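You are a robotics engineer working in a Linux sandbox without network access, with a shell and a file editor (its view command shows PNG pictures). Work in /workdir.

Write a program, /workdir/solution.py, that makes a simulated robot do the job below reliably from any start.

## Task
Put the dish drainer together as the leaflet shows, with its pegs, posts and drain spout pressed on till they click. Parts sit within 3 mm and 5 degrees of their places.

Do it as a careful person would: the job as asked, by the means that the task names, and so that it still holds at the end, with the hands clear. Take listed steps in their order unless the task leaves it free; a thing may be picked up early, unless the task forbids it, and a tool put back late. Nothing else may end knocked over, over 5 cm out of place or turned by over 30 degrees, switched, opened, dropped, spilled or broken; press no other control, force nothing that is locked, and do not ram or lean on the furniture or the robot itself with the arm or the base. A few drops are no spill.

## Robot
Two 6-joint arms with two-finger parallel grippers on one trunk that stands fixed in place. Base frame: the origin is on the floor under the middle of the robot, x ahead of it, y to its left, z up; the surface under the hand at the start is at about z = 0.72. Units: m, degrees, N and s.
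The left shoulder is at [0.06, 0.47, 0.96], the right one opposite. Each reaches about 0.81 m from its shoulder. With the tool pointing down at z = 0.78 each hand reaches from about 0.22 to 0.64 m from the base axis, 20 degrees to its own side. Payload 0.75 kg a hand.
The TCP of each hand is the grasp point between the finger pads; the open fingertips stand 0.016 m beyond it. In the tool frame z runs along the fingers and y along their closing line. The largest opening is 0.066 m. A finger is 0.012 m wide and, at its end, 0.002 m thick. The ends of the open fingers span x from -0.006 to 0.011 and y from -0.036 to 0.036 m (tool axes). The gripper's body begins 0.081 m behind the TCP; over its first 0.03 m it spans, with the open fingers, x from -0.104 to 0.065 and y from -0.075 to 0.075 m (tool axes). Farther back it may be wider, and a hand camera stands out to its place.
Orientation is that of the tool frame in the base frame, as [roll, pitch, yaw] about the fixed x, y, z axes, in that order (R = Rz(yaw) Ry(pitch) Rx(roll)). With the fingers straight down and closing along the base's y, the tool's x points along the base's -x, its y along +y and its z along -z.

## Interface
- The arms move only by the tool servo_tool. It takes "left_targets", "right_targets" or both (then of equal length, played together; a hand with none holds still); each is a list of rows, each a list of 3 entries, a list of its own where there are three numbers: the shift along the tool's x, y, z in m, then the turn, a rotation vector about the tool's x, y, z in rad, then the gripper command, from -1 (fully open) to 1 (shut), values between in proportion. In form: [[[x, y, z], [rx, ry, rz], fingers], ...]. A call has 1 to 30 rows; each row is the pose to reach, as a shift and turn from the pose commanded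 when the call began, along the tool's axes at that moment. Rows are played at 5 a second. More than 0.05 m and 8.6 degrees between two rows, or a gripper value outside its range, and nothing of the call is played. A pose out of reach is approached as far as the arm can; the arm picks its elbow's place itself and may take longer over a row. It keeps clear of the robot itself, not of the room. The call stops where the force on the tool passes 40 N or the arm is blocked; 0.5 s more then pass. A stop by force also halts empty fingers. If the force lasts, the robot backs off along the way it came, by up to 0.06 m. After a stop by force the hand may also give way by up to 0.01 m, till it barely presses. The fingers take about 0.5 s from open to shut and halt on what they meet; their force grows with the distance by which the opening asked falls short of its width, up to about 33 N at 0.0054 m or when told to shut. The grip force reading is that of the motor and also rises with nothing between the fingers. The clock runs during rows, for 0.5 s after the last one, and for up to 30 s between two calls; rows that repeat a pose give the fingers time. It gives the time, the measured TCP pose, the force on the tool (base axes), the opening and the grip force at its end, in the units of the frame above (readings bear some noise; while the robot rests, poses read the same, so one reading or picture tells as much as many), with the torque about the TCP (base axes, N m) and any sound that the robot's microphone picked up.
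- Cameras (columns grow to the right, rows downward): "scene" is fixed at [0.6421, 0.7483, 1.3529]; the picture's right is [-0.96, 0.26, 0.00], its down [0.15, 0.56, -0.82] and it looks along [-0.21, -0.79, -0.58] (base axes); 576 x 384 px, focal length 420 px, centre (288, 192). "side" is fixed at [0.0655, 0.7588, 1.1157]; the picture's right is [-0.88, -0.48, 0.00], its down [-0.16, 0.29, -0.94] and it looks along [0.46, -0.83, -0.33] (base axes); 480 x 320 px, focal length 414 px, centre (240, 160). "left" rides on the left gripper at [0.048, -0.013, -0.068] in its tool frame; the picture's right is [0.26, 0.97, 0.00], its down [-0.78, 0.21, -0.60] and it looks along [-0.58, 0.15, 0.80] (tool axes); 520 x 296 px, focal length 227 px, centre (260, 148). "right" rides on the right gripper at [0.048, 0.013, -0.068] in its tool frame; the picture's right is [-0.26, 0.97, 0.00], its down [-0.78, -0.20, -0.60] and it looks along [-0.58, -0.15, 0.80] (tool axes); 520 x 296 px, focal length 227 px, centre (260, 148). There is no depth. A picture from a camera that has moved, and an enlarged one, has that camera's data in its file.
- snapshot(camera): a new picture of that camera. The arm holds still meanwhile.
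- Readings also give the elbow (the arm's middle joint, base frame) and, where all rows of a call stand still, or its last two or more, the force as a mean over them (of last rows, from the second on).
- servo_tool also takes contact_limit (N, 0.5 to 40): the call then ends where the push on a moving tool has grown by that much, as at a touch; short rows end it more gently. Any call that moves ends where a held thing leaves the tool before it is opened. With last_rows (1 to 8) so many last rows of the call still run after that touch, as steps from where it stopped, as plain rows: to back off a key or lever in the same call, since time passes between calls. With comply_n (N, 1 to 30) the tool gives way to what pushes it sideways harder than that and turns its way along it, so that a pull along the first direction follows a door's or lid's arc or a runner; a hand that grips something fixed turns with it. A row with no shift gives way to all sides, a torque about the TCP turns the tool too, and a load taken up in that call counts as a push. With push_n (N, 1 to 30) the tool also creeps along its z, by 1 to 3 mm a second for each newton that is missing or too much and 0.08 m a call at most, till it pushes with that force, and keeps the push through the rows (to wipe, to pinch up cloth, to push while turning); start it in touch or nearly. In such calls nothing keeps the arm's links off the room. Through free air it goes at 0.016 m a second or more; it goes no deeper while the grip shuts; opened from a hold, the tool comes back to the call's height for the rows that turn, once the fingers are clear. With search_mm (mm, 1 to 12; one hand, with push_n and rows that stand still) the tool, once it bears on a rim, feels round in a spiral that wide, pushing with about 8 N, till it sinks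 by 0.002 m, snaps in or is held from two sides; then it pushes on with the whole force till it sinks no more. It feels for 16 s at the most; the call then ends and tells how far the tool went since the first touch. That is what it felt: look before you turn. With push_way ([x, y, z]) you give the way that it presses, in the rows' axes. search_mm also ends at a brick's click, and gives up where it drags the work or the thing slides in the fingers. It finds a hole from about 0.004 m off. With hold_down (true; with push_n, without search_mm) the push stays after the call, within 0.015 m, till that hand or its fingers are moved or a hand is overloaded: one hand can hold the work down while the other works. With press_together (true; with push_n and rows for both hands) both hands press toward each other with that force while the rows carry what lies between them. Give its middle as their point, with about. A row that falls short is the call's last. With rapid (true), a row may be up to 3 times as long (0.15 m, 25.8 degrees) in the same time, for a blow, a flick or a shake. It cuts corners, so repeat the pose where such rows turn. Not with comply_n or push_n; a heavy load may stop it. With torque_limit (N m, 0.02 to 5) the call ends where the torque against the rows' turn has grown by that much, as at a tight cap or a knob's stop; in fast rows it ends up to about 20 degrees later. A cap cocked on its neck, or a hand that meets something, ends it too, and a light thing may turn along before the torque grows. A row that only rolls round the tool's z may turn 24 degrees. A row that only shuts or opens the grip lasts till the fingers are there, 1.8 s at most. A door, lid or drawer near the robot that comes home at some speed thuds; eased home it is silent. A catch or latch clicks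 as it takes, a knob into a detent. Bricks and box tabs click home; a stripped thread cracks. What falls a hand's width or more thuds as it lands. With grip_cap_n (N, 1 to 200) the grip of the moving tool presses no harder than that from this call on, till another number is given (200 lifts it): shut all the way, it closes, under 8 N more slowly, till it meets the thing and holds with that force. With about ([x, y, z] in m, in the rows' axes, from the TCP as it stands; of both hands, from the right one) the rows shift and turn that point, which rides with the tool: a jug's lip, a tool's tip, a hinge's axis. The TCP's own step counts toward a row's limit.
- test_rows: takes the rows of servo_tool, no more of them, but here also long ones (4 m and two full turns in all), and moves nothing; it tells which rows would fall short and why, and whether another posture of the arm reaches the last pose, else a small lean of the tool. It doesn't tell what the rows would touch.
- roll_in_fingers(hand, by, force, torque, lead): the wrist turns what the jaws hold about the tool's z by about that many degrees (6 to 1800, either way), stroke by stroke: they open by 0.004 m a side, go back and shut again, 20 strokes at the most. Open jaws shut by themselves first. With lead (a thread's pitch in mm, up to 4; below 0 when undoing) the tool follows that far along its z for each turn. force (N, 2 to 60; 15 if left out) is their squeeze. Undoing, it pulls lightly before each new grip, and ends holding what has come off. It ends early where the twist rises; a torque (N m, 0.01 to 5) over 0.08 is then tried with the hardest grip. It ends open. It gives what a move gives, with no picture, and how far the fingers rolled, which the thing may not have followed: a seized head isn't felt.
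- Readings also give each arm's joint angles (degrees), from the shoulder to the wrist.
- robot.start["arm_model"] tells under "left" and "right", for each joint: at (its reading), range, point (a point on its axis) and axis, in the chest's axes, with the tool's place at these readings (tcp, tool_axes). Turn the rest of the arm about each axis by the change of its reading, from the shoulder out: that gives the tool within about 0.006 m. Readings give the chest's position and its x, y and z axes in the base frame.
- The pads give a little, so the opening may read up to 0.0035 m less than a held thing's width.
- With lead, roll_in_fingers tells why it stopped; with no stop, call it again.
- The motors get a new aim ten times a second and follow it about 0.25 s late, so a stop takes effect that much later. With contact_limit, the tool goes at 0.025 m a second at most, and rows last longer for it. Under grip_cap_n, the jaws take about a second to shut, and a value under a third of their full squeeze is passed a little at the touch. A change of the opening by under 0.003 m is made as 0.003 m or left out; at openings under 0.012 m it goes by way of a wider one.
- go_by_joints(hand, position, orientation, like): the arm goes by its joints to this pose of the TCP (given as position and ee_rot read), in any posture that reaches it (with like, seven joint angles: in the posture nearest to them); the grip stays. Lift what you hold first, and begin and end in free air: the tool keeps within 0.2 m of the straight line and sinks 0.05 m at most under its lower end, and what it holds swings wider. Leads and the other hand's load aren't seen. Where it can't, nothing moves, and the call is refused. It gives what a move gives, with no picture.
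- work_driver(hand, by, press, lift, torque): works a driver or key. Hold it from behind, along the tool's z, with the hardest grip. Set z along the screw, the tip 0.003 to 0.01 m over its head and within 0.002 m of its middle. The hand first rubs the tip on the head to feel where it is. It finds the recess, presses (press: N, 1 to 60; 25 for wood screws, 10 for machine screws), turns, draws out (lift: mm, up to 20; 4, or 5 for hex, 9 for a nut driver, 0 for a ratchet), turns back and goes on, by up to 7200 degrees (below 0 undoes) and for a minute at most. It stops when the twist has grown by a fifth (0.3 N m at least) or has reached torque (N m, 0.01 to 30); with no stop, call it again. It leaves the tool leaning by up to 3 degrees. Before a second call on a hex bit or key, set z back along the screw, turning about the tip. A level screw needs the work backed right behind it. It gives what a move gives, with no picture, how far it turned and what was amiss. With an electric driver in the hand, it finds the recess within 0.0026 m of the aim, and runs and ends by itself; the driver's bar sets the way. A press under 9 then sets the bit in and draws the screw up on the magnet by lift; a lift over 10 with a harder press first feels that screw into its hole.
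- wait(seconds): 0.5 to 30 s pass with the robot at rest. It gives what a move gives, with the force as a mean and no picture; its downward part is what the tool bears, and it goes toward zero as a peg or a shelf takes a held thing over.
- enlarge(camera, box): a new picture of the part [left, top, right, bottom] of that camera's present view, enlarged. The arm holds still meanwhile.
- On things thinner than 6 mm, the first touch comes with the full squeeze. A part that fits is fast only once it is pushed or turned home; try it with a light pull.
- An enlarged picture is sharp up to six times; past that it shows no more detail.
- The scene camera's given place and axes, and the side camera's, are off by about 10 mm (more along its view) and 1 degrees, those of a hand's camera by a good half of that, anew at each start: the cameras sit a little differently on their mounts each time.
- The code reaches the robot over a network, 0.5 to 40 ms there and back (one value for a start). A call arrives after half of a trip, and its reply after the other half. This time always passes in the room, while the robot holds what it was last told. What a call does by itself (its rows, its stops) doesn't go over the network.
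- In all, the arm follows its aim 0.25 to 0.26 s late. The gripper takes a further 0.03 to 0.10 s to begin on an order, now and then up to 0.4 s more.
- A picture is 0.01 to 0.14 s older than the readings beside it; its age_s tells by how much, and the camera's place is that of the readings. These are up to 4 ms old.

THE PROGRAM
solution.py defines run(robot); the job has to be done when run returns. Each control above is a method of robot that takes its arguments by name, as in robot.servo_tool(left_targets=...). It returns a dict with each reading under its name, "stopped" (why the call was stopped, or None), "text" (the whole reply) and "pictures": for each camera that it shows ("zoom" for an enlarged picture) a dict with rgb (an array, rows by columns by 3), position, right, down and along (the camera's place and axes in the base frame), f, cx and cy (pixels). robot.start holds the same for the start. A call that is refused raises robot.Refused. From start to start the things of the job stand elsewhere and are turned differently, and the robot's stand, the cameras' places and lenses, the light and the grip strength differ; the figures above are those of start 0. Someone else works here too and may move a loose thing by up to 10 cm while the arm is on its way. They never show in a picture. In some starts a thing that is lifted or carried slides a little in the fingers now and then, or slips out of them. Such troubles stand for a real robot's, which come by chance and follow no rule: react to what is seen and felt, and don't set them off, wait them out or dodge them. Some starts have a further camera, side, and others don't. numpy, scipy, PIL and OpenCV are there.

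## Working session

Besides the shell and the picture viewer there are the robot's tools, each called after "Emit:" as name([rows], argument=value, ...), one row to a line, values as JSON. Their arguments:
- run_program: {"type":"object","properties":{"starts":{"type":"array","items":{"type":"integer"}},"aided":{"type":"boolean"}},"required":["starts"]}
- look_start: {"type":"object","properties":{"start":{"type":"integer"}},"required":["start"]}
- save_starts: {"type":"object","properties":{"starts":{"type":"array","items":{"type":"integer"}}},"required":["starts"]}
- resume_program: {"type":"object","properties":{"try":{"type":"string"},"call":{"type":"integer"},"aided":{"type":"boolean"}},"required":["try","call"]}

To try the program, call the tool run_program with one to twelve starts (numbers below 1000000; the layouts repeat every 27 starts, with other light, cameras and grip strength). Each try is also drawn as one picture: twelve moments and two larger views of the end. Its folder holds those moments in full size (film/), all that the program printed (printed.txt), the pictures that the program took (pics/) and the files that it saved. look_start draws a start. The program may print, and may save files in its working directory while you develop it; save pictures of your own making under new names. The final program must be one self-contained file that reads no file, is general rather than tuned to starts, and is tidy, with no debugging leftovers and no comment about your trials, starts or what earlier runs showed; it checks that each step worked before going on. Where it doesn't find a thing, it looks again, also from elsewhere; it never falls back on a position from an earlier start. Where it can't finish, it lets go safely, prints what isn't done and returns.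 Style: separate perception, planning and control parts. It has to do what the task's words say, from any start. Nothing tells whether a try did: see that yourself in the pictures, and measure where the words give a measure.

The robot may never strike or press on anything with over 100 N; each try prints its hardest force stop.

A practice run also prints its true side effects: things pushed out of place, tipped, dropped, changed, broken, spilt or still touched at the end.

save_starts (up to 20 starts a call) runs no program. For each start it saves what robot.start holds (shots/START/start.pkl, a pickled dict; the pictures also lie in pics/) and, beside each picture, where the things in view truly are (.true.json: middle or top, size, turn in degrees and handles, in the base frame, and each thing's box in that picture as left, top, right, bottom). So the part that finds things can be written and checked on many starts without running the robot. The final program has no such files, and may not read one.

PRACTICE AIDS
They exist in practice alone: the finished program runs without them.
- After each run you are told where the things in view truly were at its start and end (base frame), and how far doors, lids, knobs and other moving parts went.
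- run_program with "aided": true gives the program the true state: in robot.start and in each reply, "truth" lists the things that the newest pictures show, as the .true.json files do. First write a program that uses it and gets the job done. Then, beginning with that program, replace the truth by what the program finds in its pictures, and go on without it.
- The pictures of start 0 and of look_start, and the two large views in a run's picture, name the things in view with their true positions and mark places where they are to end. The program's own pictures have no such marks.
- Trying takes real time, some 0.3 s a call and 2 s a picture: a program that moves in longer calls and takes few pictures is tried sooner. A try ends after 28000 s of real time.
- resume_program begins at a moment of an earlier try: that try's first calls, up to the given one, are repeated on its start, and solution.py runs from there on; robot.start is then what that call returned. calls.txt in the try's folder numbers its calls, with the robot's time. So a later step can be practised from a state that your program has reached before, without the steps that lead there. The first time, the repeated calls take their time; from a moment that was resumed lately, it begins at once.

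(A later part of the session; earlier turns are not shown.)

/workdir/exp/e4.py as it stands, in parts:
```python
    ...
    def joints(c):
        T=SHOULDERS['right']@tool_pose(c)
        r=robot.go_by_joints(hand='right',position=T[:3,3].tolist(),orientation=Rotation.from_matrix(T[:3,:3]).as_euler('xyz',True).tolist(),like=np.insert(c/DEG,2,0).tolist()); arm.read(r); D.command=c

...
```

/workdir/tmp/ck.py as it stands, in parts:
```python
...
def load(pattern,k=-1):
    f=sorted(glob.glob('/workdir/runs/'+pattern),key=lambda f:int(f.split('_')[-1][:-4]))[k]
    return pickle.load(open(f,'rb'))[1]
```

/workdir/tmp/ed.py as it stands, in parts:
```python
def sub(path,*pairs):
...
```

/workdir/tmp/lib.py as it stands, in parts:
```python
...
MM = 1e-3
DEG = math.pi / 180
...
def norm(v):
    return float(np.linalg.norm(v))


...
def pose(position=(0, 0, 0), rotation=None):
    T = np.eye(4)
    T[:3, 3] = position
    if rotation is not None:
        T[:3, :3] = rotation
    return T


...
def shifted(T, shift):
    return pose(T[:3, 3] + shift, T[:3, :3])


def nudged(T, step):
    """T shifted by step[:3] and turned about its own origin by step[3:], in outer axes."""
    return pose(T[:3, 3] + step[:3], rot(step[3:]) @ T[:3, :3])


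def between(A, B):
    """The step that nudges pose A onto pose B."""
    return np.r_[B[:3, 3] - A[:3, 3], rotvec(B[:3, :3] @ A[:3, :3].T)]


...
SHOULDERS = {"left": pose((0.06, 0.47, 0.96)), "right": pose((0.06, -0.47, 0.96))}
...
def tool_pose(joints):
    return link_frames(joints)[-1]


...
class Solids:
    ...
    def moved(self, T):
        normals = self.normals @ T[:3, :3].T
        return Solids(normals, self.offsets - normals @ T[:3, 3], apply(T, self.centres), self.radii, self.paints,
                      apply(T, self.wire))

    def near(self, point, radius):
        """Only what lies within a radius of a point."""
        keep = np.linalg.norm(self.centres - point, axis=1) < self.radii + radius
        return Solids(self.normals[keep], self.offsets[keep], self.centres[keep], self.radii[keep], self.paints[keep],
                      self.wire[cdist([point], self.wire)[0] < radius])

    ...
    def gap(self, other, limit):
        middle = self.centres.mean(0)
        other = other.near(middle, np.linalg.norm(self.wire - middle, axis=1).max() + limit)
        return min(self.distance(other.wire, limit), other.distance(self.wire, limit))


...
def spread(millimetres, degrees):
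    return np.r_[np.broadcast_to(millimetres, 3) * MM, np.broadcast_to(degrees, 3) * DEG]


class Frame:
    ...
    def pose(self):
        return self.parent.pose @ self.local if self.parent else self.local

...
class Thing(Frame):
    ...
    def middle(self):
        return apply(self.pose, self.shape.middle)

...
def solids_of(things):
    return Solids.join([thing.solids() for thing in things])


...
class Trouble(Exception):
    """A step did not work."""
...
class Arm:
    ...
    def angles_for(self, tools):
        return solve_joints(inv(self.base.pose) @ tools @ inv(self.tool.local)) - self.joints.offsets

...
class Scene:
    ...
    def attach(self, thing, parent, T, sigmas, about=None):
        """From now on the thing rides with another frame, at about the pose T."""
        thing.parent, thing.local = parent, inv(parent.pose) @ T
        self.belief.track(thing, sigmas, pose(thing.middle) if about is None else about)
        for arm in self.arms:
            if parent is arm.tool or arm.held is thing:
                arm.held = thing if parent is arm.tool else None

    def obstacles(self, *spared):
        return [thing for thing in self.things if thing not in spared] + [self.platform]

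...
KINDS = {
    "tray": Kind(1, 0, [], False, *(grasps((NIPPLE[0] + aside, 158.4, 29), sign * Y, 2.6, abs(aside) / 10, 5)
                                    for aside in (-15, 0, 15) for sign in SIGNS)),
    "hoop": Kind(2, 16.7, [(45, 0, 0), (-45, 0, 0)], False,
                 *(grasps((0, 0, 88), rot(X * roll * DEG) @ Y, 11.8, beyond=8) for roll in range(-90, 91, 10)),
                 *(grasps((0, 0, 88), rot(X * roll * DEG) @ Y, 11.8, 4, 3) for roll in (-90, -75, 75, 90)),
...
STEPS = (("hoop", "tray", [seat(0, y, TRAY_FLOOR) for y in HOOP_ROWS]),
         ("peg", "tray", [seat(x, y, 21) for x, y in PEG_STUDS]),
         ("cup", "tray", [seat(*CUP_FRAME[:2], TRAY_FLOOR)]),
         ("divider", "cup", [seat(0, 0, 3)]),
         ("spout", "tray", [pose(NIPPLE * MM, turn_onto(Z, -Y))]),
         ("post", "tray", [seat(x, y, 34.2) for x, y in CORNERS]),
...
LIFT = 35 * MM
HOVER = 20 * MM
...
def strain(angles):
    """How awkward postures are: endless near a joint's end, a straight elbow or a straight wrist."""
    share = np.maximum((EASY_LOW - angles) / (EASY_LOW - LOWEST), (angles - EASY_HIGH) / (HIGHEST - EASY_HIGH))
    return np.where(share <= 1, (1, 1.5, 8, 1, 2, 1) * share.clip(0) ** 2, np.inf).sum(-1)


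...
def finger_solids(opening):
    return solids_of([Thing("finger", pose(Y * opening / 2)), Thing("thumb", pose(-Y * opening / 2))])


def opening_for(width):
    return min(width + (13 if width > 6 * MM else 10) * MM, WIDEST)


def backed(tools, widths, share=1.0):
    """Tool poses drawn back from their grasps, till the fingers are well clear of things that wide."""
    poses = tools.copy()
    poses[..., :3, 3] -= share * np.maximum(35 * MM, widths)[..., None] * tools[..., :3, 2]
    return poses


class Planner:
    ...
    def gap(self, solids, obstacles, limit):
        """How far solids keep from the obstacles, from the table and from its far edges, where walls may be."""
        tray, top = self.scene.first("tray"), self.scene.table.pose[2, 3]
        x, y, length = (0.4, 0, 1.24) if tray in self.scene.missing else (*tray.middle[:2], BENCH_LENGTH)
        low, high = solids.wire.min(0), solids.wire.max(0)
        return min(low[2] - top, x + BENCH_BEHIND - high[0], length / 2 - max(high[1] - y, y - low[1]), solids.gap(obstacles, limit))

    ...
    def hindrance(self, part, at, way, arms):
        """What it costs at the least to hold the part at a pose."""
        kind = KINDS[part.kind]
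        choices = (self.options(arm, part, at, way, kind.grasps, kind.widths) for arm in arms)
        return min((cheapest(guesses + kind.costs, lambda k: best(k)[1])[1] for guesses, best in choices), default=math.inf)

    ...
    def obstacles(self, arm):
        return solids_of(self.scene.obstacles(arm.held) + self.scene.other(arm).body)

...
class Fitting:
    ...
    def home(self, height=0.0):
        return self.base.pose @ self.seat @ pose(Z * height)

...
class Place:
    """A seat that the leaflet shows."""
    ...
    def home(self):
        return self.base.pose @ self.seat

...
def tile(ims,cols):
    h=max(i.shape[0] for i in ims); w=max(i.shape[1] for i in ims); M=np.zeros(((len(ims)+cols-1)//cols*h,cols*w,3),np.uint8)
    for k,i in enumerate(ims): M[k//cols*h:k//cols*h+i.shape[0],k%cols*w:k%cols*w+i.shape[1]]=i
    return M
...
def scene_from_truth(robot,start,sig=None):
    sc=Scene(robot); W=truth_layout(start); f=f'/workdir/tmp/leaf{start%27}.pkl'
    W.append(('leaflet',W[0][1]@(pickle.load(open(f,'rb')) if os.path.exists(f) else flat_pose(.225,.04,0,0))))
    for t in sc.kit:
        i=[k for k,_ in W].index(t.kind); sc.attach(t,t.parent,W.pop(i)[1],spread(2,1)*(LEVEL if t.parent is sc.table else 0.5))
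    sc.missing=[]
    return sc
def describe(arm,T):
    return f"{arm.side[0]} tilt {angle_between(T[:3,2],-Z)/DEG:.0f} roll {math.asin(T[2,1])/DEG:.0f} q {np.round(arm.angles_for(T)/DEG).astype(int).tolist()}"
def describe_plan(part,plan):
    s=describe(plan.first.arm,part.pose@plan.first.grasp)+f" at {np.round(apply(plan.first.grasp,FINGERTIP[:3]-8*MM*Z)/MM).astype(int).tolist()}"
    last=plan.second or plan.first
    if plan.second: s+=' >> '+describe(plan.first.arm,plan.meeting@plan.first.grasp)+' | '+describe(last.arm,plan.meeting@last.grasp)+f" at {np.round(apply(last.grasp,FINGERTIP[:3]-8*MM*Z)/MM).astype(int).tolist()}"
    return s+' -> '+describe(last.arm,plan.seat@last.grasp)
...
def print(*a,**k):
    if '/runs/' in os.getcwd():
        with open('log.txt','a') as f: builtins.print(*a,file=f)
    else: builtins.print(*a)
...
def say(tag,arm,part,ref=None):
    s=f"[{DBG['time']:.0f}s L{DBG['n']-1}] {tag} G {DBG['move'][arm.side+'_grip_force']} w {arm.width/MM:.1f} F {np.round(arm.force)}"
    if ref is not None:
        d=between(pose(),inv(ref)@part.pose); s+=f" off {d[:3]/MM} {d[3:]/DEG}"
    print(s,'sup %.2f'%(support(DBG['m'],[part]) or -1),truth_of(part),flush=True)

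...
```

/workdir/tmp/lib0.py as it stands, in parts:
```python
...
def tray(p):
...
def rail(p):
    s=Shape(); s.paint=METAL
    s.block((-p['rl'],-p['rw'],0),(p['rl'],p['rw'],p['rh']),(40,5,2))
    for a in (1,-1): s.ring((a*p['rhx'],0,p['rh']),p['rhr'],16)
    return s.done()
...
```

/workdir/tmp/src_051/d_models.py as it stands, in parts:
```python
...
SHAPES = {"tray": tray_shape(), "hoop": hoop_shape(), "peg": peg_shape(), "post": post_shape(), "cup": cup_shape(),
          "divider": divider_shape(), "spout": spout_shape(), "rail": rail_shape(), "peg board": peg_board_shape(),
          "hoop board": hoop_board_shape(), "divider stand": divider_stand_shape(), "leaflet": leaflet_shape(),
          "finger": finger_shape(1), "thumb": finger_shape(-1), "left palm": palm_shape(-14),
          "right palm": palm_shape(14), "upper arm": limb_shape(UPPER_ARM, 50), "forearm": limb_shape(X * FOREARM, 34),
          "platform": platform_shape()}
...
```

```bash
cd /workdir && sed -n 1,290p src/k_plan.py
```

```text
# =============================================================================
# Planning, 2: grasps, handovers, places to watch from, and routes.
# =============================================================================

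Hold = collections.namedtuple("Hold", "arm grasp width")
Plan = collections.namedtuple("Plan", "cost first meeting second seat")
NO_PLAN = Plan(math.inf, None, None, None, None)

LOWEST, HIGHEST = np.array([-150, -90, 19, -160, 10, -168]) * DEG, np.array([150, 68.5, 165, 160, 120, 168]) * DEG
EASY_LOW, EASY_HIGH = np.array([-120, -50, 50, -90, 30, -140]) * DEG, np.array([120, 61, 140, 90, 100, 140]) * DEG
PRESSING = np.array([0, 4, 0, 0, 0, 0]) * DEG
BENCH_LENGTH, BENCH_BEHIND = 1.44, 0.47
LIFT = 35 * MM
HOVER = 20 * MM
BEARABLE = 8  # Beyond this cost it may pay to pass a part to the other hand.


def strain(angles):
    """How awkward postures are: endless near a joint's end, a straight elbow or a straight wrist."""
    share = np.maximum((EASY_LOW - angles) / (EASY_LOW - LOWEST), (angles - EASY_HIGH) / (HIGHEST - EASY_HIGH))
    return np.where(share <= 1, (1, 1.5, 8, 1, 2, 1) * share.clip(0) ** 2, np.inf).sum(-1)


def tightness(gap, least, ample):
    return math.inf if gap < least * MM else 2 * max((ample * MM - gap) / ((ample - least) * MM), 0) ** 2


def cheapest(guesses, extra, patience=40):
    """The index at which guess + extra(index) is least, and that sum. Extras are dear, and never negative."""
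    best, least = None, math.inf
    for flat in np.argsort(guesses, axis=None)[:20000]:
        index = np.unravel_index(flat, guesses.shape)
        patience -= best is not None
        if guesses[index] >= least or patience < 0:
            break
        cost = guesses[index] + extra(*index)
        if cost < least:
            best, least = index, cost
    return best, least


def feasible(guesses, best, most=150):
    """The most promising grasps among those that there is room for."""
    order = np.argsort(guesses)[:np.isfinite(guesses).sum()]
    return np.fromiter(itertools.islice((k for k in order if best(k)[1] < math.inf), most), int)


@functools.lru_cache(maxsize=None)
def finger_solids(opening):
    return solids_of([Thing("finger", pose(Y * opening / 2)), Thing("thumb", pose(-Y * opening / 2))])


def opening_for(width):
    return min(width + (13 if width > 6 * MM else 10) * MM, WIDEST)


def backed(tools, widths, share=1.0):
    """Tool poses drawn back from their grasps, till the fingers are well clear of things that wide."""
    poses = tools.copy()
    poses[..., :3, 3] -= share * np.maximum(35 * MM, widths)[..., None] * tools[..., :3, 2]
    return poses


class Planner:
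    def __init__(self, scene):
        self.scene = scene

    def gap(self, solids, obstacles, limit):
        """How far solids keep from the obstacles, from the table and from its far edges, where walls may be."""
        tray, top = self.scene.first("tray"), self.scene.table.pose[2, 3]
        x, y, length = (0.4, 0, 1.24) if tray in self.scene.missing else (*tray.middle[:2], BENCH_LENGTH)
        low, high = solids.wire.min(0), solids.wire.max(0)
        return min(low[2] - top, x + BENCH_BEHIND - high[0], length / 2 - max(high[1] - y, y - low[1]), solids.gap(obstacles, limit))

    def crowding(self, arm, tool, width, obstacles, part, reserve):
        """How tight it is for the open hand at a grasp and on its way there."""
        fingers, palm = finger_solids(opening_for(width)), SHAPES[arm.side + " palm"].solids
        cost = sum(tightness((solids.wire @ tool[2, :3]).min() + tool[2, 3] - self.scene.table.pose[2, 3], least, ample)
                   for solids, least, ample in ((finger_solids(width), 0, 2), (palm, 7, 22)))
        # The robot keeps the hand off its own platform by where it reads it to be.
        read, platform = SHOULDERS[arm.side] @ tool_pose(arm.angles_for(tool) + reserve), self.scene.platform.shape.solids
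        for solids, place, others, least, ample in (
                (palm, tool, platform, 0, 6), (palm, read, platform, -2, 4), (palm, tool, obstacles, 5, 22),
                (fingers, tool, obstacles, 1, 6), (palm, tool, part, 6, 12), (fingers, tool, part, 1.5, 3),
                (fingers, backed(tool, width, 0.5), obstacles, 1.5, 6), (palm, backed(tool, width), obstacles, 7, 15)):
            if cost < math.inf:
                cost += tightness(solids.moved(place).gap(others, ample * MM), least, ample)
        return cost

    def options(self, arm, part, at, way, holds, widths, reserve=0.0):
        """For each grasp, what it costs to have the part at a pose and to move it out along a way: a guess,
        and a function that gives the best turn of the part and what the things around add to the guess."""
        turns = KINDS[part.kind].turns
        tools = at @ turns[:, None] @ holds
        tilt = np.arccos(-tools[..., 2, 2].clip(-1, 1))
        costs = strain(arm.angles_for(tools) + reserve) + np.where(tilt < 82 * DEG, (tilt / (50 * DEG)) ** 2, np.inf)
        costs += 0.3 * strain(arm.angles_for(pose(way) @ tools)) + 0.1 * strain(arm.angles_for(backed(tools, widths)))
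        obstacles = solids_of(self.scene.obstacles(part, self.scene.platform)).near(at[:3, 3], 0.45)
        own, guesses = part.shape.solids.moved(at), costs.min(0)

        @functools.lru_cache(maxsize=None)
        def best(k):
            index, cost = cheapest(costs[:, k], lambda i: self.crowding(arm, tools[i, k], widths[k], obstacles, own, reserve))
            return turns[index or 0], cost - guesses[k]
        return guesses, best

    def plan(self, part, home, way, placers, at=None, bearable=BEARABLE):
        """How to get a part home, coming in against a way: with one hand, or else from one hand to the other.
        With 'at', as if the part lay there."""
        kind, arms = KINDS[part.kind], self.scene.arms
        holds, widths, costs = kind.grasps, kind.widths, kind.costs
        holder = next((arm for arm in arms if arm.held is part), None)
        if holder and at is None:
            holds, widths, costs = np.r_[holds, [inv(part.local)]], np.r_[widths, holder.width], np.r_[costs, 0]
            takes = {holder: (np.r_[np.full(len(kind.costs), np.inf), 0], lambda k: (pose(), 0.0))}
        else:
            takes = {arm: self.options(arm, part, part.pose if at is None else at, Z * LIFT, holds, widths) for arm in arms}
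        reserve = PRESSING * kind.clicks * home[2, 2]
        puts = {arm: self.options(arm, part, home, way, holds, widths, reserve) for arm in placers}

        def single(arm):
            (take, taking), (put, putting) = takes[arm], puts[arm]
            index, cost = cheapest(take + put + costs, lambda k: taking(k)[1] + putting(k)[1], 100)
            if index is None:
                return NO_PLAN
            turn = taking(*index)[0]
            return Plan(cost, Hold(arm, turn @ holds[index], widths[index]), None, None, home @ putting(*index)[0] @ inv(turn))

        def double(giver):
            taker = self.scene.other(giver)
            (take, taking), (put, putting) = takes[giver], puts[taker]
            firsts, seconds = (feasible(guesses + costs, best) for guesses, best in (takes[giver], puts[taker]))
            one, two = holds[firsts], kind.turns[:, None] @ holds[seconds]
            tips, wrists = (np.linalg.norm((one @ point)[:, None, None] - two @ point, axis=-1) for point in (FINGERTIP, WRIST))
            guesses = 4 + (1.5 - tips / 0.03).clip(0) + (3 - wrists / 0.13).clip(0)
            guesses += (take + costs)[firsts, None, None] + (put + costs)[seconds]
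            guesses[(wrists < 0.25) | (tips < 18 * MM)] = np.inf

            def meeting(a, t, b):
                return self.meeting(Hold(giver, one[a], widths[firsts[a]]), Hold(taker, two[t, b], widths[seconds[b]]))

            def extra(a, t, b):
                cost = taking(firsts[a])[1] + putting(seconds[b])[1]
                return cost + meeting(a, t, b)[1] if cost < math.inf else cost

            index, cost = cheapest(guesses, extra, 200)
            if index is None:
                return NO_PLAN
            a, t, b = index
            turn = taking(firsts[a])[0]
            return Plan(cost, Hold(giver, turn @ one[a], widths[firsts[a]]), meeting(*index)[0] @ inv(turn),
                        Hold(taker, turn @ two[t, b], widths[seconds[b]]),
                        home @ putting(seconds[b])[0] @ inv(turn @ kind.turns[t]))

        plans = [NO_PLAN] + [single(arm) for arm in takes if arm in puts]
        if min(plan.cost for plan in plans) >= bearable:
            plans += [double(arm) for arm in takes if self.scene.other(arm) in puts]
        return min(plans, key=lambda plan: plan.cost)

    def free_spots(self, part, rests):
        """Poses in which the part could lie on the table with room around it, in groups, the best first."""
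        others = [thing for thing in self.scene.things if thing is not part]
        obstacles, middles = solids_of(others), np.array([thing.middle for thing in others])
        feet = obstacles.wire[:, :2]
        low, high = np.maximum(middles.min(0)[:2], (0.29, -1)), feet.max(0) - 0.03
        spots = np.mgrid[low[0]:high[0]:0.02, feet[:, 1].min() + 0.03:high[1]:0.02].reshape(2, -1).T
        reach = cdist(spots, [shoulder[:2, 3] for shoulder in SHOULDERS.values()]).min(1)
        merits = cdist(spots, feet).min(1).clip(0, 0.09) - 0.3 * (reach - 0.45).clip(0) - 0.1 * cdist(spots, [part.middle[:2]])[:, 0]
        for _ in range(6):
            spot = spots[merits.argmax()]
            merits[cdist(spots, [spot])[:, 0] < 0.1] = -np.inf
            for rest in rests:
                poses = [flat_pose(*spot, self.scene.table.pose[2, 3], yaw * DEG) @ rest for yaw in range(0, 360, 30)]
                yield [T for T in poses if part.shape.solids.moved(T).gap(obstacles, 0.02) > 0.015]

    def stopover(self, part, *onward):
        """How to lay the part on the table; if a home, a way and placers follow, so that it can go on there.
        As a last resort it is set down as it hangs from the hand, and may tip over."""
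        holds = [Hold(arm, inv(part.local), arm.width) for arm in self.scene.arms if arm.held is part]
        if not (hold := holds[0] if holds else self.any_hold(part)):
            return NO_PLAN
        hanging = [shifted(rests_of(part, [-hold.grasp[:3, 2]])[0], Z * height) for height in (0, 10 * MM)]
        for poses in itertools.chain(self.free_spots(part, rests_of(part)[:2]), self.free_spots(part, hanging)):
            plans = [self.plan(part, T, Z * LIFT, self.scene.arms) for T in poses]
            index, _ = cheapest(np.array([plan.cost for plan in plans]),
                                lambda k: self.plan(part, *onward, at=poses[k]).cost if onward else 0)
            if index:
                return plans[index[0]]
        return NO_PLAN

    def hindrance(self, part, at, way, arms):
        """What it costs at the least to hold the part at a pose."""
        kind = KINDS[part.kind]
        choices = (self.options(arm, part, at, way, kind.grasps, kind.widths) for arm in arms)
        return min((cheapest(guesses + kind.costs, lambda k: best(k)[1])[1] for guesses, best in choices), default=math.inf)

    def tray_shift(self, part, home, way, placers):
        """A hold on the tray's end, and a short way to slide that end which makes room at the part and its home."""
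        scene, tray = self.scene, self.scene.first("tray")
        hold, family, choices = self.any_hold(tray), scene.family(tray), [(math.inf, None)]
        for bearing in range(0, 360, 45) if hold else ():
            step = rot(Z * bearing * DEG) @ X * 28 * MM
            move = tray.pose @ flat_pose(step[0] / 2, step[1], 0, -step[0] / TRAY_LENGTH) @ inv(tray.pose)
            with scene.belief.on_trial():
                scene.attach(tray, scene.table, move @ tray.pose, SLACK)
                if solids_of(family).gap(solids_of(scene.obstacles(*family)), 10 * MM) > 5 * MM:
                    roundabout = 20 + self.hindrance(part, part.pose, Z * LIFT, scene.arms)
                    roundabout += self.hindrance(part, move @ home, way, placers)
                    cost = min(self.plan(part, move @ home, way, placers).cost, roundabout)
                    choices.append((cost, (hold, tray.pose[:3, :3] @ step)))
        return min(choices, key=lambda choice: choice[0])[1]

    def hold(self, arm, thing):
        """The best way for an arm to hold a thing where it is."""
        kind = KINDS[thing.kind]
        guesses, best = self.options(arm, thing, thing.pose, np.zeros(3), kind.grasps, kind.widths)
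        index, _ = cheapest(guesses + kind.costs, lambda k: best(k)[1])
        return index and Hold(arm, best(*index)[0] @ kind.grasps[index], kind.widths[index])

    def any_hold(self, thing):
        return next(filter(None, (self.hold(arm, thing) for arm in self.scene.arms if not arm.held)), None)

    def meeting(self, first, second):
        """A pose of the part in the air at which both hands can hold it, and its cost."""
        hands = [[finger_solids(opening_for(hold.width)).moved(hold.grasp), SHAPES[hold.arm.side + " palm"].solids.moved(hold.grasp)]
                 for hold in (first, second)]
        shut = finger_solids(first.width).moved(first.grasp)
        cost = tightness(shut.gap(finger_solids(second.width).moved(second.grasp), 20 * MM), 9, 20)
        if cost < math.inf:
            cost += tightness(Solids.join(hands[0]).gap(Solids.join(hands[1]), 15 * MM), 9, 15)
            cost += tightness(hands[0][1].gap(hands[1][1], 45 * MM), 25, 45)
        if cost == math.inf:
            return None, cost
        across = ((second.grasp - first.grasp) @ WRIST)[:3]
        level = turn_onto(across, second.arm.base.pose[:3, 3] - first.arm.base.pose[:3, 3])
        middle = (first.grasp[:3, 3] + second.grasp[:3, 3]) / 2
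        poses = MEETING_POSES @ pose(-level @ middle, level)
        poses[:, 2, 3] += self.scene.table.pose[2, 3]
        costs = np.zeros(len(poses))
        for hold in (first, second):
            tools = poses @ hold.grasp
            costs += strain(hold.arm.angles_for(tools)) + 0.3 * strain(hold.arm.angles_for(backed(tools, hold.width)))
            costs += np.where(tools[:, 2, 2] < 0.15, (1 + tools[:, 2, 2]) ** 2, np.inf)
        return poses[costs.argmin()], cost + costs.min()

    def moving_solids(self, arm, angles):
        tool, forearm = arm.tool_at(angles), arm.base.pose @ link_frames(angles + arm.joints.offsets)[2]
        riders = [thing for thing in self.scene.scenery() if thing.parent is arm.tool]
        return Solids.join([thing.shape.solids.moved(tool @ thing.local) for thing in riders]
                           + [SHAPES["forearm"].solids.moved(forearm)])

    def obstacles(self, arm):
        return solids_of(self.scene.obstacles(arm.held) + self.scene.other(arm).body)

    def rest(self, arm):
        """A posture out of the way, on the arm's own side."""
        return np.array([math.copysign(10, -arm.base.pose[1, 3]), -25, 115, 0, 70, 0]) * DEG

    def route(self, arm, goal, clearance):
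        """Postures that lead the arm to a goal, clear of everything by so many millimetres, or None."""
        obstacles, ends = self.obstacles(arm), (arm.angles, goal)
        tools = [arm.tool_at(angles) for angles in ends]
        gaps = [self.gap(self.moving_solids(arm, angles), obstacles, 40 * MM) for angles in ends]

        def raised(angles, tool):
            inward = unit((arm.base.pose - tool)[:3, 3] * (1, 1, 0))
            shifts = [(Z + inward * share) * height for height in (0.04, 0.08, 0.12, 0.17) for share in (0, 0.4)]
            postures = [arm.angles_for(shifted(tool, shift)) for shift in shifts + [-0.06 * tool[:3, 2]]]
            return [angles] + [posture for posture in postures if strain(posture) < math.inf]

        @functools.lru_cache(maxsize=None)
        def risk(a, b):
            count = int(norm(np.subtract(b, a) * (0.6, 0.6, 0.45, 0.25, 0.3, 0.15)) / 0.015 + 0.99)
            total = 0.0
            for angles in np.linspace(a, b, count + 1)[1:]:
                place = arm.tool_at(angles)[:3, 3]
                allowed = min(gap - 2 * MM + 0.1 * norm(place - tool[:3, 3]) for gap, tool in zip(gaps, tools))
                gap = self.gap(self.moving_solids(arm, angles), obstacles, 40 * MM)
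                total += 0.1 * tightness(gap, min(clearance, allowed / MM - 0.2 * abs(allowed / MM)), 40)
                if total == math.inf:
                    break
            return total

        middle = np.mean(ends, 0)
        detours = ([], [middle - np.array([0, 15, 0, 0, 0, 0]) * DEG], [np.r_[self.rest(arm)[:3], middle[3:]]])
        routes = [[ends[0], out] + detour + [back, goal]
                  for out in raised(ends[0], tools[0]) for detour in detours for back in raised(goal, tools[1])]
        lengths = np.array([np.linalg.norm(np.diff(route, axis=0) * (1, 1, 1, 0.5, 0.5, 0.3), axis=1).sum() for route in routes])
```

```bash
cd /workdir && sed -n 1,72p src/g_scene.py; ls -t tmp/*.py | head -20; grep -l scene_from_truth tmp/*.py; python3 - <<'E'
import sys,glob; sys.path.insert(0,'/workdir/tmp')
from lib import *
np.set_printoptions(precision=1)
for s in (2289,2375):
    P=pickle.load(open(f'/workdir/runs/053_start{s}/plays.pkl','rb'))
    for p in P:
        d=between(tool_pose(p['q']),tool_pose(p['c'][-1]))
        if 0.083<norm(d[:3])<0.107 and p['t']<300: print(p['side'][0],int(norm(d[:3])/MM),round(p['t']-p['t0'],1),np.degrees(p['c'][-1]-p['q']))
E
```

```text
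# =============================================================================
# Perception, 4: the arms as they truly stand, and looking at things.
# =============================================================================

TABLE_HEIGHT = 0.72
WIDEST = 0.066
LENSES = {"left": np.array([47.5, -12.6, -67.8]) * MM, "right": np.array([47.5, 12.6, -67.8]) * MM}
SLACK = spread(0.4, 0.1)
CONVINCING, LIKELY, DOUBTFUL = 0.55, 0.5, 0.36


class Trouble(Exception):
    """A step did not work."""


def read_pose(reply, side):
    return pose(reply[side + "_position"], Rotation.from_euler("xyz", reply[side + "_ee_rot"], True).as_matrix())


def camera_pose(shot):
    u, _, v = np.linalg.svd(np.array([shot["right"], shot["down"], shot["along"]]).T)
    return pose(shot["position"], u @ v)


class Arm:
    """An arm's readings, and the chain of estimated errors that leads from them to its true pose."""

    def __init__(self, side, belief, start):
        self.side, self.belief = side, belief
        self.base = belief.track(Frame(SHOULDERS[side]), spread(6, 0.5))
        self.joints = belief.track(Joints(self.base), np.array([0.6, 0.6, 0.6, 2, 2, 2]) * DEG)
        self.tool = belief.track(Frame(pose(), self.joints), SLACK)
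        tool, camera = read_pose(start, side), camera_pose(start["pictures"][side])
        self.camera = belief.track(Frame(inv(tool) @ camera, self.tool), spread(5, 0.6))
        self.reading_bias = camera[:3, 3] - apply(tool, LENSES[side])
        self.fingers = [Thing(kind, pose(), self.tool) for kind in FINGERS]
        self.limbs = [Thing(kind, pose(), self.base) for kind in ("upper arm", "forearm")]
        self.body = self.fingers + self.limbs + [Thing(side + " palm", pose(), self.tool)]
        self.held = None
        self.read(start)

    @property
    def angles(self):
        return self.joints.angles

    def read(self, reply):
        self.joint_readings = list(reply[self.side + "_joint angles"])
        self.camera_reading = apply(read_pose(reply, self.side), LENSES[self.side])
        angles = np.delete(self.joint_readings, 2) * DEG
        if self.side == "left":
            angles *= (-1, 1, 1, -1, 1, -1)
        # The tool's pose is told more finely than the joints are.
        tool, weights = tool_pose(angles), 1 / spread(0.04, 0.03)
        J = jacobian(angles, tool[:3, 3]) * weights[:, None]
        error = between(tool, inv(SHOULDERS[self.side]) @ read_pose(reply, self.side)) * weights
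        angles += np.linalg.solve(J.T @ J + np.eye(6) / (0.04 * DEG) ** 2, J.T @ error)

        keep = math.exp(-norm(angles - self.angles) / (25 * DEG))
        self.joints.read(angles)
        self.tool.local = nudged(pose(), keep * between(pose(), self.tool.local))
        self.belief.loosen(self.tool, SLACK * math.sqrt(1 - keep ** 2), keep=keep)
        self.width, self.force = reply[self.side + "_gripper_width"], np.array(reply[self.side + "_ft_force"])
        for finger, sign in zip(self.fingers, SIGNS):
            finger.local = pose(sign * Y * self.width / 2)
        links = link_frames(angles + self.joints.offsets)
        self.limbs[0].local, self.limbs[1].local = links[1], links[2]

    def angles_for(self, tools):
        return solve_joints(inv(self.base.pose) @ tools @ inv(self.tool.local)) - self.joints.offsets

tmp/lib.py
tmp/strip.py
tmp/final_052.py
tmp/e6.py
tmp/e5.py
tmp/d1.py
tmp/e4.py
tmp/e3.py
tmp/e2.py
tmp/e1.py
tmp/fz.py
tmp/final_044.py
tmp/q1.py
tmp/lb.py
tmp/rd.py
tmp/rs3.py
tmp/rs2.py
tmp/rs.py
tmp/hr.py
tmp/hs.py
tmp/k2.py
tmp/lib.py
tmp/t3.py
tmp/t4.py
tmp/t5.py
r 93 1.1 [ 7.1 -2.9 -2.1  4.4 -2.8  0.4]
l 86 1.4 [-7.5 -1.5 -1.6 -5.7 -1.4 -0.3]
r 88 0.8 [ 6.9 -2.9 -1.6  4.4 -3.   0.6]
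l 87 1.4 [-7.8 -1.1 -1.7 -5.6 -1.4 -0.7]
r 88 0.7 [ 6.9 -3.2 -1.6  4.2 -2.9  0.8]
l 84 1.3 [-7.7 -1.3 -1.5 -5.1 -1.9 -0.5]
l 91 1.0 [-7.1 -1.7 -1.5 -4.5 -2.7 -0.3]
l 101 1.4 [-8.  -1.7 -1.8 -4.8 -2.8 -0.4]
l 87 0.9 [-6.6 -2.  -1.3 -4.2 -2.4 -0.3]
l 98 1.5 [-7.5 -2.  -1.5 -4.7 -2.5 -0.4]
```

```bash
cd /workdir && cat tmp/k2.py | head -30; python3 - <<'E'
import sys,glob; sys.path.insert(0,'/workdir/tmp')
from lib import *
np.set_printoptions(precision=1)
R=collections.defaultdict(list)
for f in glob.glob('/workdir/runs/04[0-7]*/plays.pkl')+glob.glob('/workdir/runs/051*/plays.pkl'):
    m=collections.defaultdict(float)
    for p in pickle.load(open(f,'rb')):
        if len(p['c'])==1:
            k=p['held'] or p['side']; m[k]=max(m[k],np.abs(np.degrees(p['c'][-1]-p['q'])).max())
    for k in m: R[k].append(round(float(m[k]),1))
for k in R: print(k,sorted(R[k])[::-1][:16])
E
```

```text
from off import *
# reference calibration: truth-initialised, repeated passes
for st in eval(sys.argv[1]):
    r=Rec(st); sc=scene_from_truth(r,st); r.jump(sc,0); tray=sc.first('tray'); t0=time.time()
    for it in range(4):
        cov=sc.belief.cov.copy()
        m=sc.fit(sc.pictures(np.vstack([t.points() for t in sc.things])) if it<1 else sc.close_ups(tray))
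        if it<3: sc.belief.cov=sc.belief.cov+cov*0.1
    line=per_cam(sc,m,[tray])
    for k,kind in ((0,'peg board'),(1,'hoop board'),(1,'tray'),(2,'peg board'),(2,'tray')):
        r.jump(sc,k); m=sc.fit(sc.close_ups(sc.first(kind))); line+=' | '+per_cam(sc,m,sc.family(sc.first(kind)))
    print(st,line,f'{time.time()-t0:.0f}s'); report(sc,r.start)
    sc.robot=None; pickle.dump(sc,open(f'ref{st}.pkl','wb'))
left [4.4, 4.3, 4.2, 4.0, 3.8, 3.7, 3.7, 3.6, 3.6, 3.5, 3.5, 3.5, 3.4, 3.4, 3.4, 3.3]
hoop [3.1, 3.0, 2.9, 2.9, 2.8, 2.8, 2.7, 2.7, 2.7, 2.6, 2.6, 2.6, 2.6, 2.5, 2.5, 2.5]
right [2.9, 2.7, 2.5, 2.5, 2.5, 2.5, 2.5, 2.4, 2.4, 2.4, 2.4, 2.4, 2.3, 2.3, 2.2, 2.2]
peg [3.9, 3.6, 3.4, 2.8, 2.8, 2.7, 2.7, 2.7, 2.6, 2.6, 2.6, 2.6, 2.6, 2.6, 2.5, 2.5]
cup [3.1, 3.0, 2.9, 2.9, 2.8, 2.7, 2.6, 2.6, 2.6, 2.6, 2.5, 2.5, 2.5, 2.4, 2.4, 2.4]
divider [2.9, 2.9, 2.7, 2.6, 2.5, 2.5, 2.4, 2.3, 2.3, 2.3, 2.3, 2.3, 2.2, 2.2, 2.1, 2.1]
spout [5.4, 5.4, 5.1, 4.9, 4.9, 4.9, 4.9, 4.8, 4.7, 4.5, 4.5, 4.5, 4.5, 4.4, 4.4, 4.3]
post [3.8, 3.6, 3.5, 3.4, 3.3, 3.3, 3.2, 3.2, 3.1, 3.1, 3.1, 3.1, 3.0, 3.0, 3.0, 2.9]
rail [3.1, 3.1, 2.9, 2.9, 2.9, 2.9, 2.8, 2.8, 2.8, 2.7, 2.7, 2.7, 2.7, 2.6, 2.6, 2.6]
```

```bash
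cd /workdir/tmp && cat > e7.py <<'E'
from ed import sub
sub('m_control','''BEARING = 13
''','''BEARING = 13
MOST_LEAD = 5.5 * DEG
''','''    def anchor(self):''','''    @property
    def strained(self):
        """Led much farther, a joint counts as blocked and the robot drops the commands of both arms."""
        return np.abs(self.command - self.arm.angles).max() > MOST_LEAD

    def anchor(self):''')
sub('n_skill','''            say(f"press {force} {slid/MM:.1f} {helper.arm.force}", self.arm, self.part, self.home())
''','''            say(f"press {force} {slid/MM:.1f} {helper.arm.force}", self.arm, self.part, self.home())
            if self.driver.strained or helper.strained:
                break
''')
E
grep -q MOST_LEAD ../src/m_control.py || python3 e7.py; cd .. && ./build.sh && cd tmp && cat > rp.py <<'E'
import sys; sys.path.insert(0,'/workdir/tmp')
from lib import *
class R:
    def __init__(s,st): s.start=pickle.load(open(f'/workdir/shots/{st}/start.pkl','rb'))
def built(st,upto):
    sc=scene_from_truth(R(st),st); places=[Place(sc,k,b,s) for k,b,ss in STEPS for s in ss]; used=[]
    for p in places[:upto]:
        part=max((t for t in sc.kit if t.kind==p.kind and t not in used),key=lambda t:t.middle[0]); used.append(part)
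        sc.attach(part,p.base,p.home,spread(1,1))
    return sc,places,used
def perturb(sc,rng):
    for a in sc.arms:
        a.base.local=nudged(SHOULDERS[a.side],rng.normal(size=6)*spread(4,0.3))
        a.joints.offsets=rng.normal(size=6)*np.array([.5,.5,.5,2,2,2])*DEG
if __name__=='__main__':
    for st in eval(sys.argv[1]):
        sc,places,used=built(st,15); pl=Planner(sc); rail=[t for t in sc.kit if t.kind=='rail' and t not in used][0]; rng=np.random.default_rng(0); out=[]
        t0=time.time()
        for k in range(int(sys.argv[2])):
            if k: perturb(sc,rng)
            goal=places[15].home,Z*(KINDS['rail'].mouth+HOVER),sc.arms
            plan=pl.plan(rail,*goal); out.append(f'{plan.cost:.0f}'+('' if plan.first else f"(take {pl.hindrance(rail,rail.pose,Z*LIFT,sc.arms):.0f} put {pl.hindrance(rail,*goal):.0f})"))
            if not k and plan.first: print(describe_plan(rail,plan))
        print(st,np.round(rail.middle/MM),*out,f'{time.time()-t0:.0f}s',flush=True)
E
(python3 rp.py "[8]" 24 > o1.txt 2>&1 &  python3 rp.py "[25,6]" 12 > o2.txt 2>&1; wait); cat o1.txt o2.txt
```

```text
r tilt 38 roll 25 q [31, 31, 133, 68, 42, -113] at [109, 3, 15] -> r tilt 38 roll 25 q [33, 22, 112, 47, 58, -80]
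8 [ 229. -109.  726.] 16 16 16 16 16 16 16 16 16 16 16 17 17 17 16 16 16 17 16 16 16 16 16 16 173s
l tilt 28 roll 20 q [-46, 32, 120, -49, 38, -96] at [66, -3, 14] -> l tilt 28 roll 20 q [-51, 37, 82, -32, 61, -129]
25 [228.  79. 726.] 10 10 10 10 10 10 10 10 11 10 10 10 81s
6 [236.  -6. 726.] inf(take inf put 0) inf(take inf put 0) inf(take inf put 0) inf(take inf put 0) inf(take inf put 0) inf(take inf put 0) inf(take inf put 0) inf(take inf put 0) inf(take inf put 0) inf(take inf put 0) inf(take inf put 0) inf(take inf put 0) 134s
```

```bash
cd /workdir/tmp && cat > rq.py <<'E'
from rp import *
def why(pl,arm,part):
    # best margins over all grasps
    kind=KINDS['rail']; sc=pl.scene; tools=(part.pose@kind.turns[:,None]@kind.grasps).reshape(-1,4,4); widths=np.tile(kind.widths,2)
    tilt=np.arccos(-tools[:,2,2].clip(-1,1)); c=strain(arm.angles_for(tools))+strain(arm.angles_for(pose(Z*LIFT)@tools))+strain(arm.angles_for(backed(tools,widths)))
    ok=np.where(np.isfinite(c)&(tilt<82*DEG)&(widths>.015))[0]; obstacles=solids_of(sc.obstacles(part,sc.platform)).near(part.middle,.45); palm=SHAPES[arm.side+' palm'].solids; plat=sc.platform.shape.solids; rows=[]
    for k in ok:
        T=tools[k]; w=widths[k]; read=SHOULDERS[arm.side]@tool_pose(arm.angles_for(T)); f=finger_solids(opening_for(w))
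        g=[palm.moved(T).gap(plat,.02),palm.moved(read).gap(plat,.02)+2*MM]
        if min(g)<-8*MM: continue
        g+=[palm.moved(T).gap(obstacles,.03)-5*MM,f.moved(T).gap(obstacles,.02)-1*MM,f.moved(backed(T,w,.5)).gap(obstacles,.02)-1.5*MM,palm.moved(backed(T,w)).gap(obstacles,.03)-7*MM]
        rows.append((min(g),describe(arm,T),np.round(np.array(g)/MM)))
    for r in sorted(rows,key=lambda r:-r[0])[:2]: print('    ',r[1],r[2])
if __name__=='__main__':
  for st in eval(sys.argv[1]):
    for dx,dz in ((0,0),(-4,0),(-8,0),(0,-5),(-5,-5)):
        sc,places,used=built(st,15); pl=Planner(sc); rail=[t for t in sc.kit if t.kind=='rail' and t not in used][0]
        sc.table.local=shifted(sc.table.local,np.array([dx,0,dz])*MM); goal=places[15].home,Z*(KINDS['rail'].mouth+HOVER),sc.arms
        print(st,dx,dz,'take %.0f'%pl.hindrance(rail,rail.pose,Z*LIFT,sc.arms),flush=True)
        for a in sc.arms: why(pl,a,rail)
E
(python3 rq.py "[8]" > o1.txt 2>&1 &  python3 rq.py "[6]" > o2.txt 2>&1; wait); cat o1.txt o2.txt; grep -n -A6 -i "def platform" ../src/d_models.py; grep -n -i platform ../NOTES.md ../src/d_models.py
```

```text
8 0 0 take 15
     l tilt 22 roll 20 q [-65, 67, 42, -13, 89, -150] [ 7.  9. -2.  2.  6. -4.]
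     l tilt 15 roll 15 q [-62, 46, 84, -15, 58, -142] [ 1.  3. -4.  4.  9.  3.]
     r tilt 32 roll -25 q [29, 28, 134, 49, 41, 80] [ 8. 10.  3. 18. 18. 17.]
     r tilt 27 roll -25 q [34, 28, 130, 34, 43, 98] [10. 12.  3. 19. 18.  5.]
8 -4 0 take 17
     l tilt 22 roll 20 q [-66, 66, 43, -13, 89, -151] [ 3.  5. -2.  2.  6. -4.]
     l tilt 20 roll -20 q [-63, 55, 67, -19, 69, 36] [ 4.  6. -3.  2.  6. -4.]
     r tilt 27 roll -25 q [34, 28, 130, 35, 42, 98] [ 7.  9.  2. 19. 18.  5.]
     r tilt 32 roll 25 q [30, 28, 134, 50, 41, -100] [ 4.  6. -1. 17. 18. 17.]
8 -8 0 take inf
     l tilt 20 roll -20 q [-64, 54, 67, -19, 69, 36] [ 2.  4. -3.  2.  6. -4.]
     l tilt 20 roll -20 q [-65, 58, 59, -19, 72, 34] [ 2.  4. -3.  2.  6. -4.]
     r tilt 27 roll -25 q [35, 28, 131, 35, 42, 97] [ 3.  5. -2. 14. 18.  5.]
     r tilt 32 roll 25 q [34, 28, 133, 52, 40, -97] [ 2.  4. -3. 16. 18. 17.]
8 0 -5 take 15
     l tilt 22 roll 20 q [-65, 68, 42, -13, 89, -150] [ 7.  9. -2.  2.  6. -4.]
     l tilt 15 roll 15 q [-62, 47, 84, -16, 58, -142] [ 1.  3. -4.  4.  9.  3.]
     r tilt 32 roll -25 q [29, 29, 134, 50, 40, 79] [ 8. 10.  3. 18. 18. 14.]
     r tilt 27 roll -25 q [34, 29, 129, 35, 42, 97] [10. 12.  3. 19. 18.  5.]
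8 -5 -5 take 17
     l tilt 22 roll 20 q [-66, 67, 43, -13, 88, -151] [ 2.  4. -3.  2.  6. -4.]
     l tilt 20 roll -20 q [-63, 55, 67, -19, 69, 36] [ 4.  6. -3.  2.  6. -4.]
     r tilt 27 roll -25 q [35, 29, 130, 35, 41, 97] [ 6.  8.  1. 16. 18.  5.]
     r tilt 32 roll 25 q [30, 29, 134, 51, 40, -101] [ 4.  6. -1. 14. 18. 14.]
6 0 0 take inf
     l tilt 10 roll 10 q [-61, 41, 95, -10, 51, -138] [ 4.  6. -1. -1.  5.  4.]
     l tilt 14 roll 10 q [-62, 43, 91, -3, 61, -143] [ 3.  5. -2. -1.  4.  6.]
     r tilt 10 roll 10 q [68, 68, 37, 10, 78, -18] [ 4.  6. -1. -1.  5.  4.]
     r tilt 14 roll 10 q [67, 63, 48, 14, 63, -21] [ 3.  5. -2. -1.  4.  6.]
6 -4 0 take inf
     l tilt 14 roll -10 q [-57, 35, 106, -23, 39, 56] [ 3.  5. -3. -3.  2. -0.]
     l tilt 14 roll 10 q [-61, 40, 96, -3, 58, -142] [ 2.  4. -3. -3.  3.  3.]
     r tilt 14 roll -10 q [68, 67, 39, 13, 67, 161] [ 1.  3. -4. -3.  3.  3.]
     r tilt 27 roll -25 q [48, 33, 118, 40, 44, 114] [ 1.  3. -4. 12. 18.  7.]
6 -8 0 take inf
     l tilt 22 roll -20 q [-63, 54, 69, -25, 62, 44] [ 5.  7. -4. -2.  3. -4.]
     l tilt 22 roll -10 q [-54, 33, 114, -43, 31, 77] [ 1.  3. -4. -5.  1. -1.]
     r tilt 22 roll -20 q [63, 54, 69, 15, 74, 151] [ 5.  7. -4. -2.  3. -4.]
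     r tilt 20 roll -20 q [62, 51, 75, 21, 63, 147] [ 3.  5. -5. -2.  4. -2.]
6 0 -5 take inf
     l tilt 10 roll 10 q [-61, 41, 95, -11, 51, -137] [ 4.  6. -1. -1.  5.  4.]
     l tilt 14 roll 10 q [-62, 43, 91, -3, 60, -143] [ 3.  5. -2. -1.  4.  6.]
     r tilt 14 roll 10 q [67, 64, 48, 14, 62, -22] [ 3.  5. -2. -1.  4.  6.]
     r tilt 15 roll -15 q [63, 50, 76, 16, 60, 150] [ 3.  5. -2.  2.  7. -2.]
6 -5 -5 take inf
     l tilt 14 roll -10 q [-57, 36, 106, -23, 38, 57] [ 2.  4. -3. -3.  2. -0.]
     l tilt 22 roll -10 q [-56, 36, 110, -41, 32, 73] [ 2.  4. -3. -4.  3. -3.]
     r tilt 22 roll -20 q [62, 55, 69, 15, 74, 150] [ 7.  9. -4. -2.  3. -4.]
     r tilt 20 roll -20 q [62, 52, 74, 21, 63, 147] [ 7.  9. -5. -2.  4. -2.]
155:def platform_shape():
156-    """What the arms stand on."""
157-    s = Shape(BLACK)
158-    for y in range(-600, 600, 150):
159-        s.block((-240, y, 773), (180, y + 150, 833), (0, 1, 0))
160-    for shoulder in SHOULDERS.values():
161-        s.rod(shoulder[:3, 3] / MM - 120 * Z, shoulder[:3, 3] / MM, 80)
../src/d_models.py:155:def platform_shape():
../src/d_models.py:205:          "platform": platform_shape()}
```

```bash
cd /workdir && grep -n -A8 "def obstacles" src/g_scene.py; grep -n -A4 "def scenery" src/g_scene.py; grep -l "fell short" runs/0[345]*/log.txt runs/0[45]*/printed.txt; for d in tmp/src_0*; do echo $d $(grep -c "platform" $d/k_plan.py) $(grep -A3 "def obstacles" $d/g_scene.py | md5sum | cut -c1-6); done
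```

```text
136:    def obstacles(self, *spared):
137-        return [thing for thing in self.things if thing not in spared] + [self.platform]
138-
139-    def scenery(self, *spared):
140-        return self.obstacles(*spared) + [part for arm in self.arms for part in arm.body]
141-
142-    def shoot(self, name, points):
143-        """A picture that is enlarged to the points, or None if that camera sees too few of them."""
144-        camera, shot = self.cameras[name], self.shots[name]
139:    def scenery(self, *spared):
140-        return self.obstacles(*spared) + [part for arm in self.arms for part in arm.body]
141-
142-    def shoot(self, name, points):
143-        """A picture that is enlarged to the points, or None if that camera sees too few of them."""
runs/052_start2289/printed.txt
tmp/src_025 4 e00bb3
tmp/src_027 4 e00bb3
tmp/src_031 4 e00bb3
tmp/src_036 4 e00bb3
tmp/src_038 4 e00bb3
tmp/src_044 4 e00bb3
tmp/src_047 4 e00bb3
tmp/src_051 4 e00bb3
```

```bash
cd /workdir/tmp && cat > e8.py <<'E'
from ed import sub
sub('k_plan','''    def __init__(self, scene):
        self.scene = scene
''','''    def __init__(self, scene):
        self.scene = scene
        self.caution = 1.0  # The share of its usual room that the palm has to keep.
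''','''(palm, tool, obstacles, 5, 22),
                (fingers, tool, obstacles, 1, 6), (palm, tool, part, 6, 12), (fingers, tool, part, 1.5, 3),
                (fingers, backed(tool, width, 0.5), obstacles, 1.5, 6), (palm, backed(tool, width), obstacles, 7, 15)):''',
'''(palm, tool, obstacles, 5 * self.caution, 22),
                (fingers, tool, obstacles, 1, 6), (palm, tool, part, 6, 12), (fingers, tool, part, 1.5, 3),
                (fingers, backed(tool, width, 0.5), obstacles, 1.5, 6),
                (palm, backed(tool, width), obstacles, 7 * self.caution, 15)):''',
'self.scene.obstacles(part, self.scene.platform)','self.scene.obstacles(part)')
sub('p_task','''        """Moves a part that can't be brought home as things lie, or else the tray."""''',
'''        """Moves a part that can't be brought home as things lie, or else the tray. Failing both, makes do with less room."""''',
'''            raise Trouble(f"there is no way to handle the {part.kind}")''','''            self.planner.caution *= 0.6
            raise Trouble(f"there is no way to handle the {part.kind}")''',
'''            place.presses += fitting.pressed
''','''            place.presses += fitting.pressed
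        self.planner.caution = 1.0
''')
E
grep -q caution ../src/k_plan.py || python3 e8.py; cd .. && ./build.sh main "MAXT=5
if start_number()==2141:
    ONLY=[11,13,15]; _sp=Job.spares
    Job.spares=lambda self,kind: [t for t in _sp(self,kind) if kind!='rail' or t.middle[0]<0.4]
    before(Job,'rearrange',lambda self,part,goal: print('rearrange',part.middle/MM,truth_of(part),self.planner.caution))
else:
    ONLY=[9]; Fitting.clicked=lambda self: False
_run=run
def run(robot):
    _run(robot); pickle.dump(PLAYS,open('plays.pkl','wb'))"
```

```text
(no output)
```

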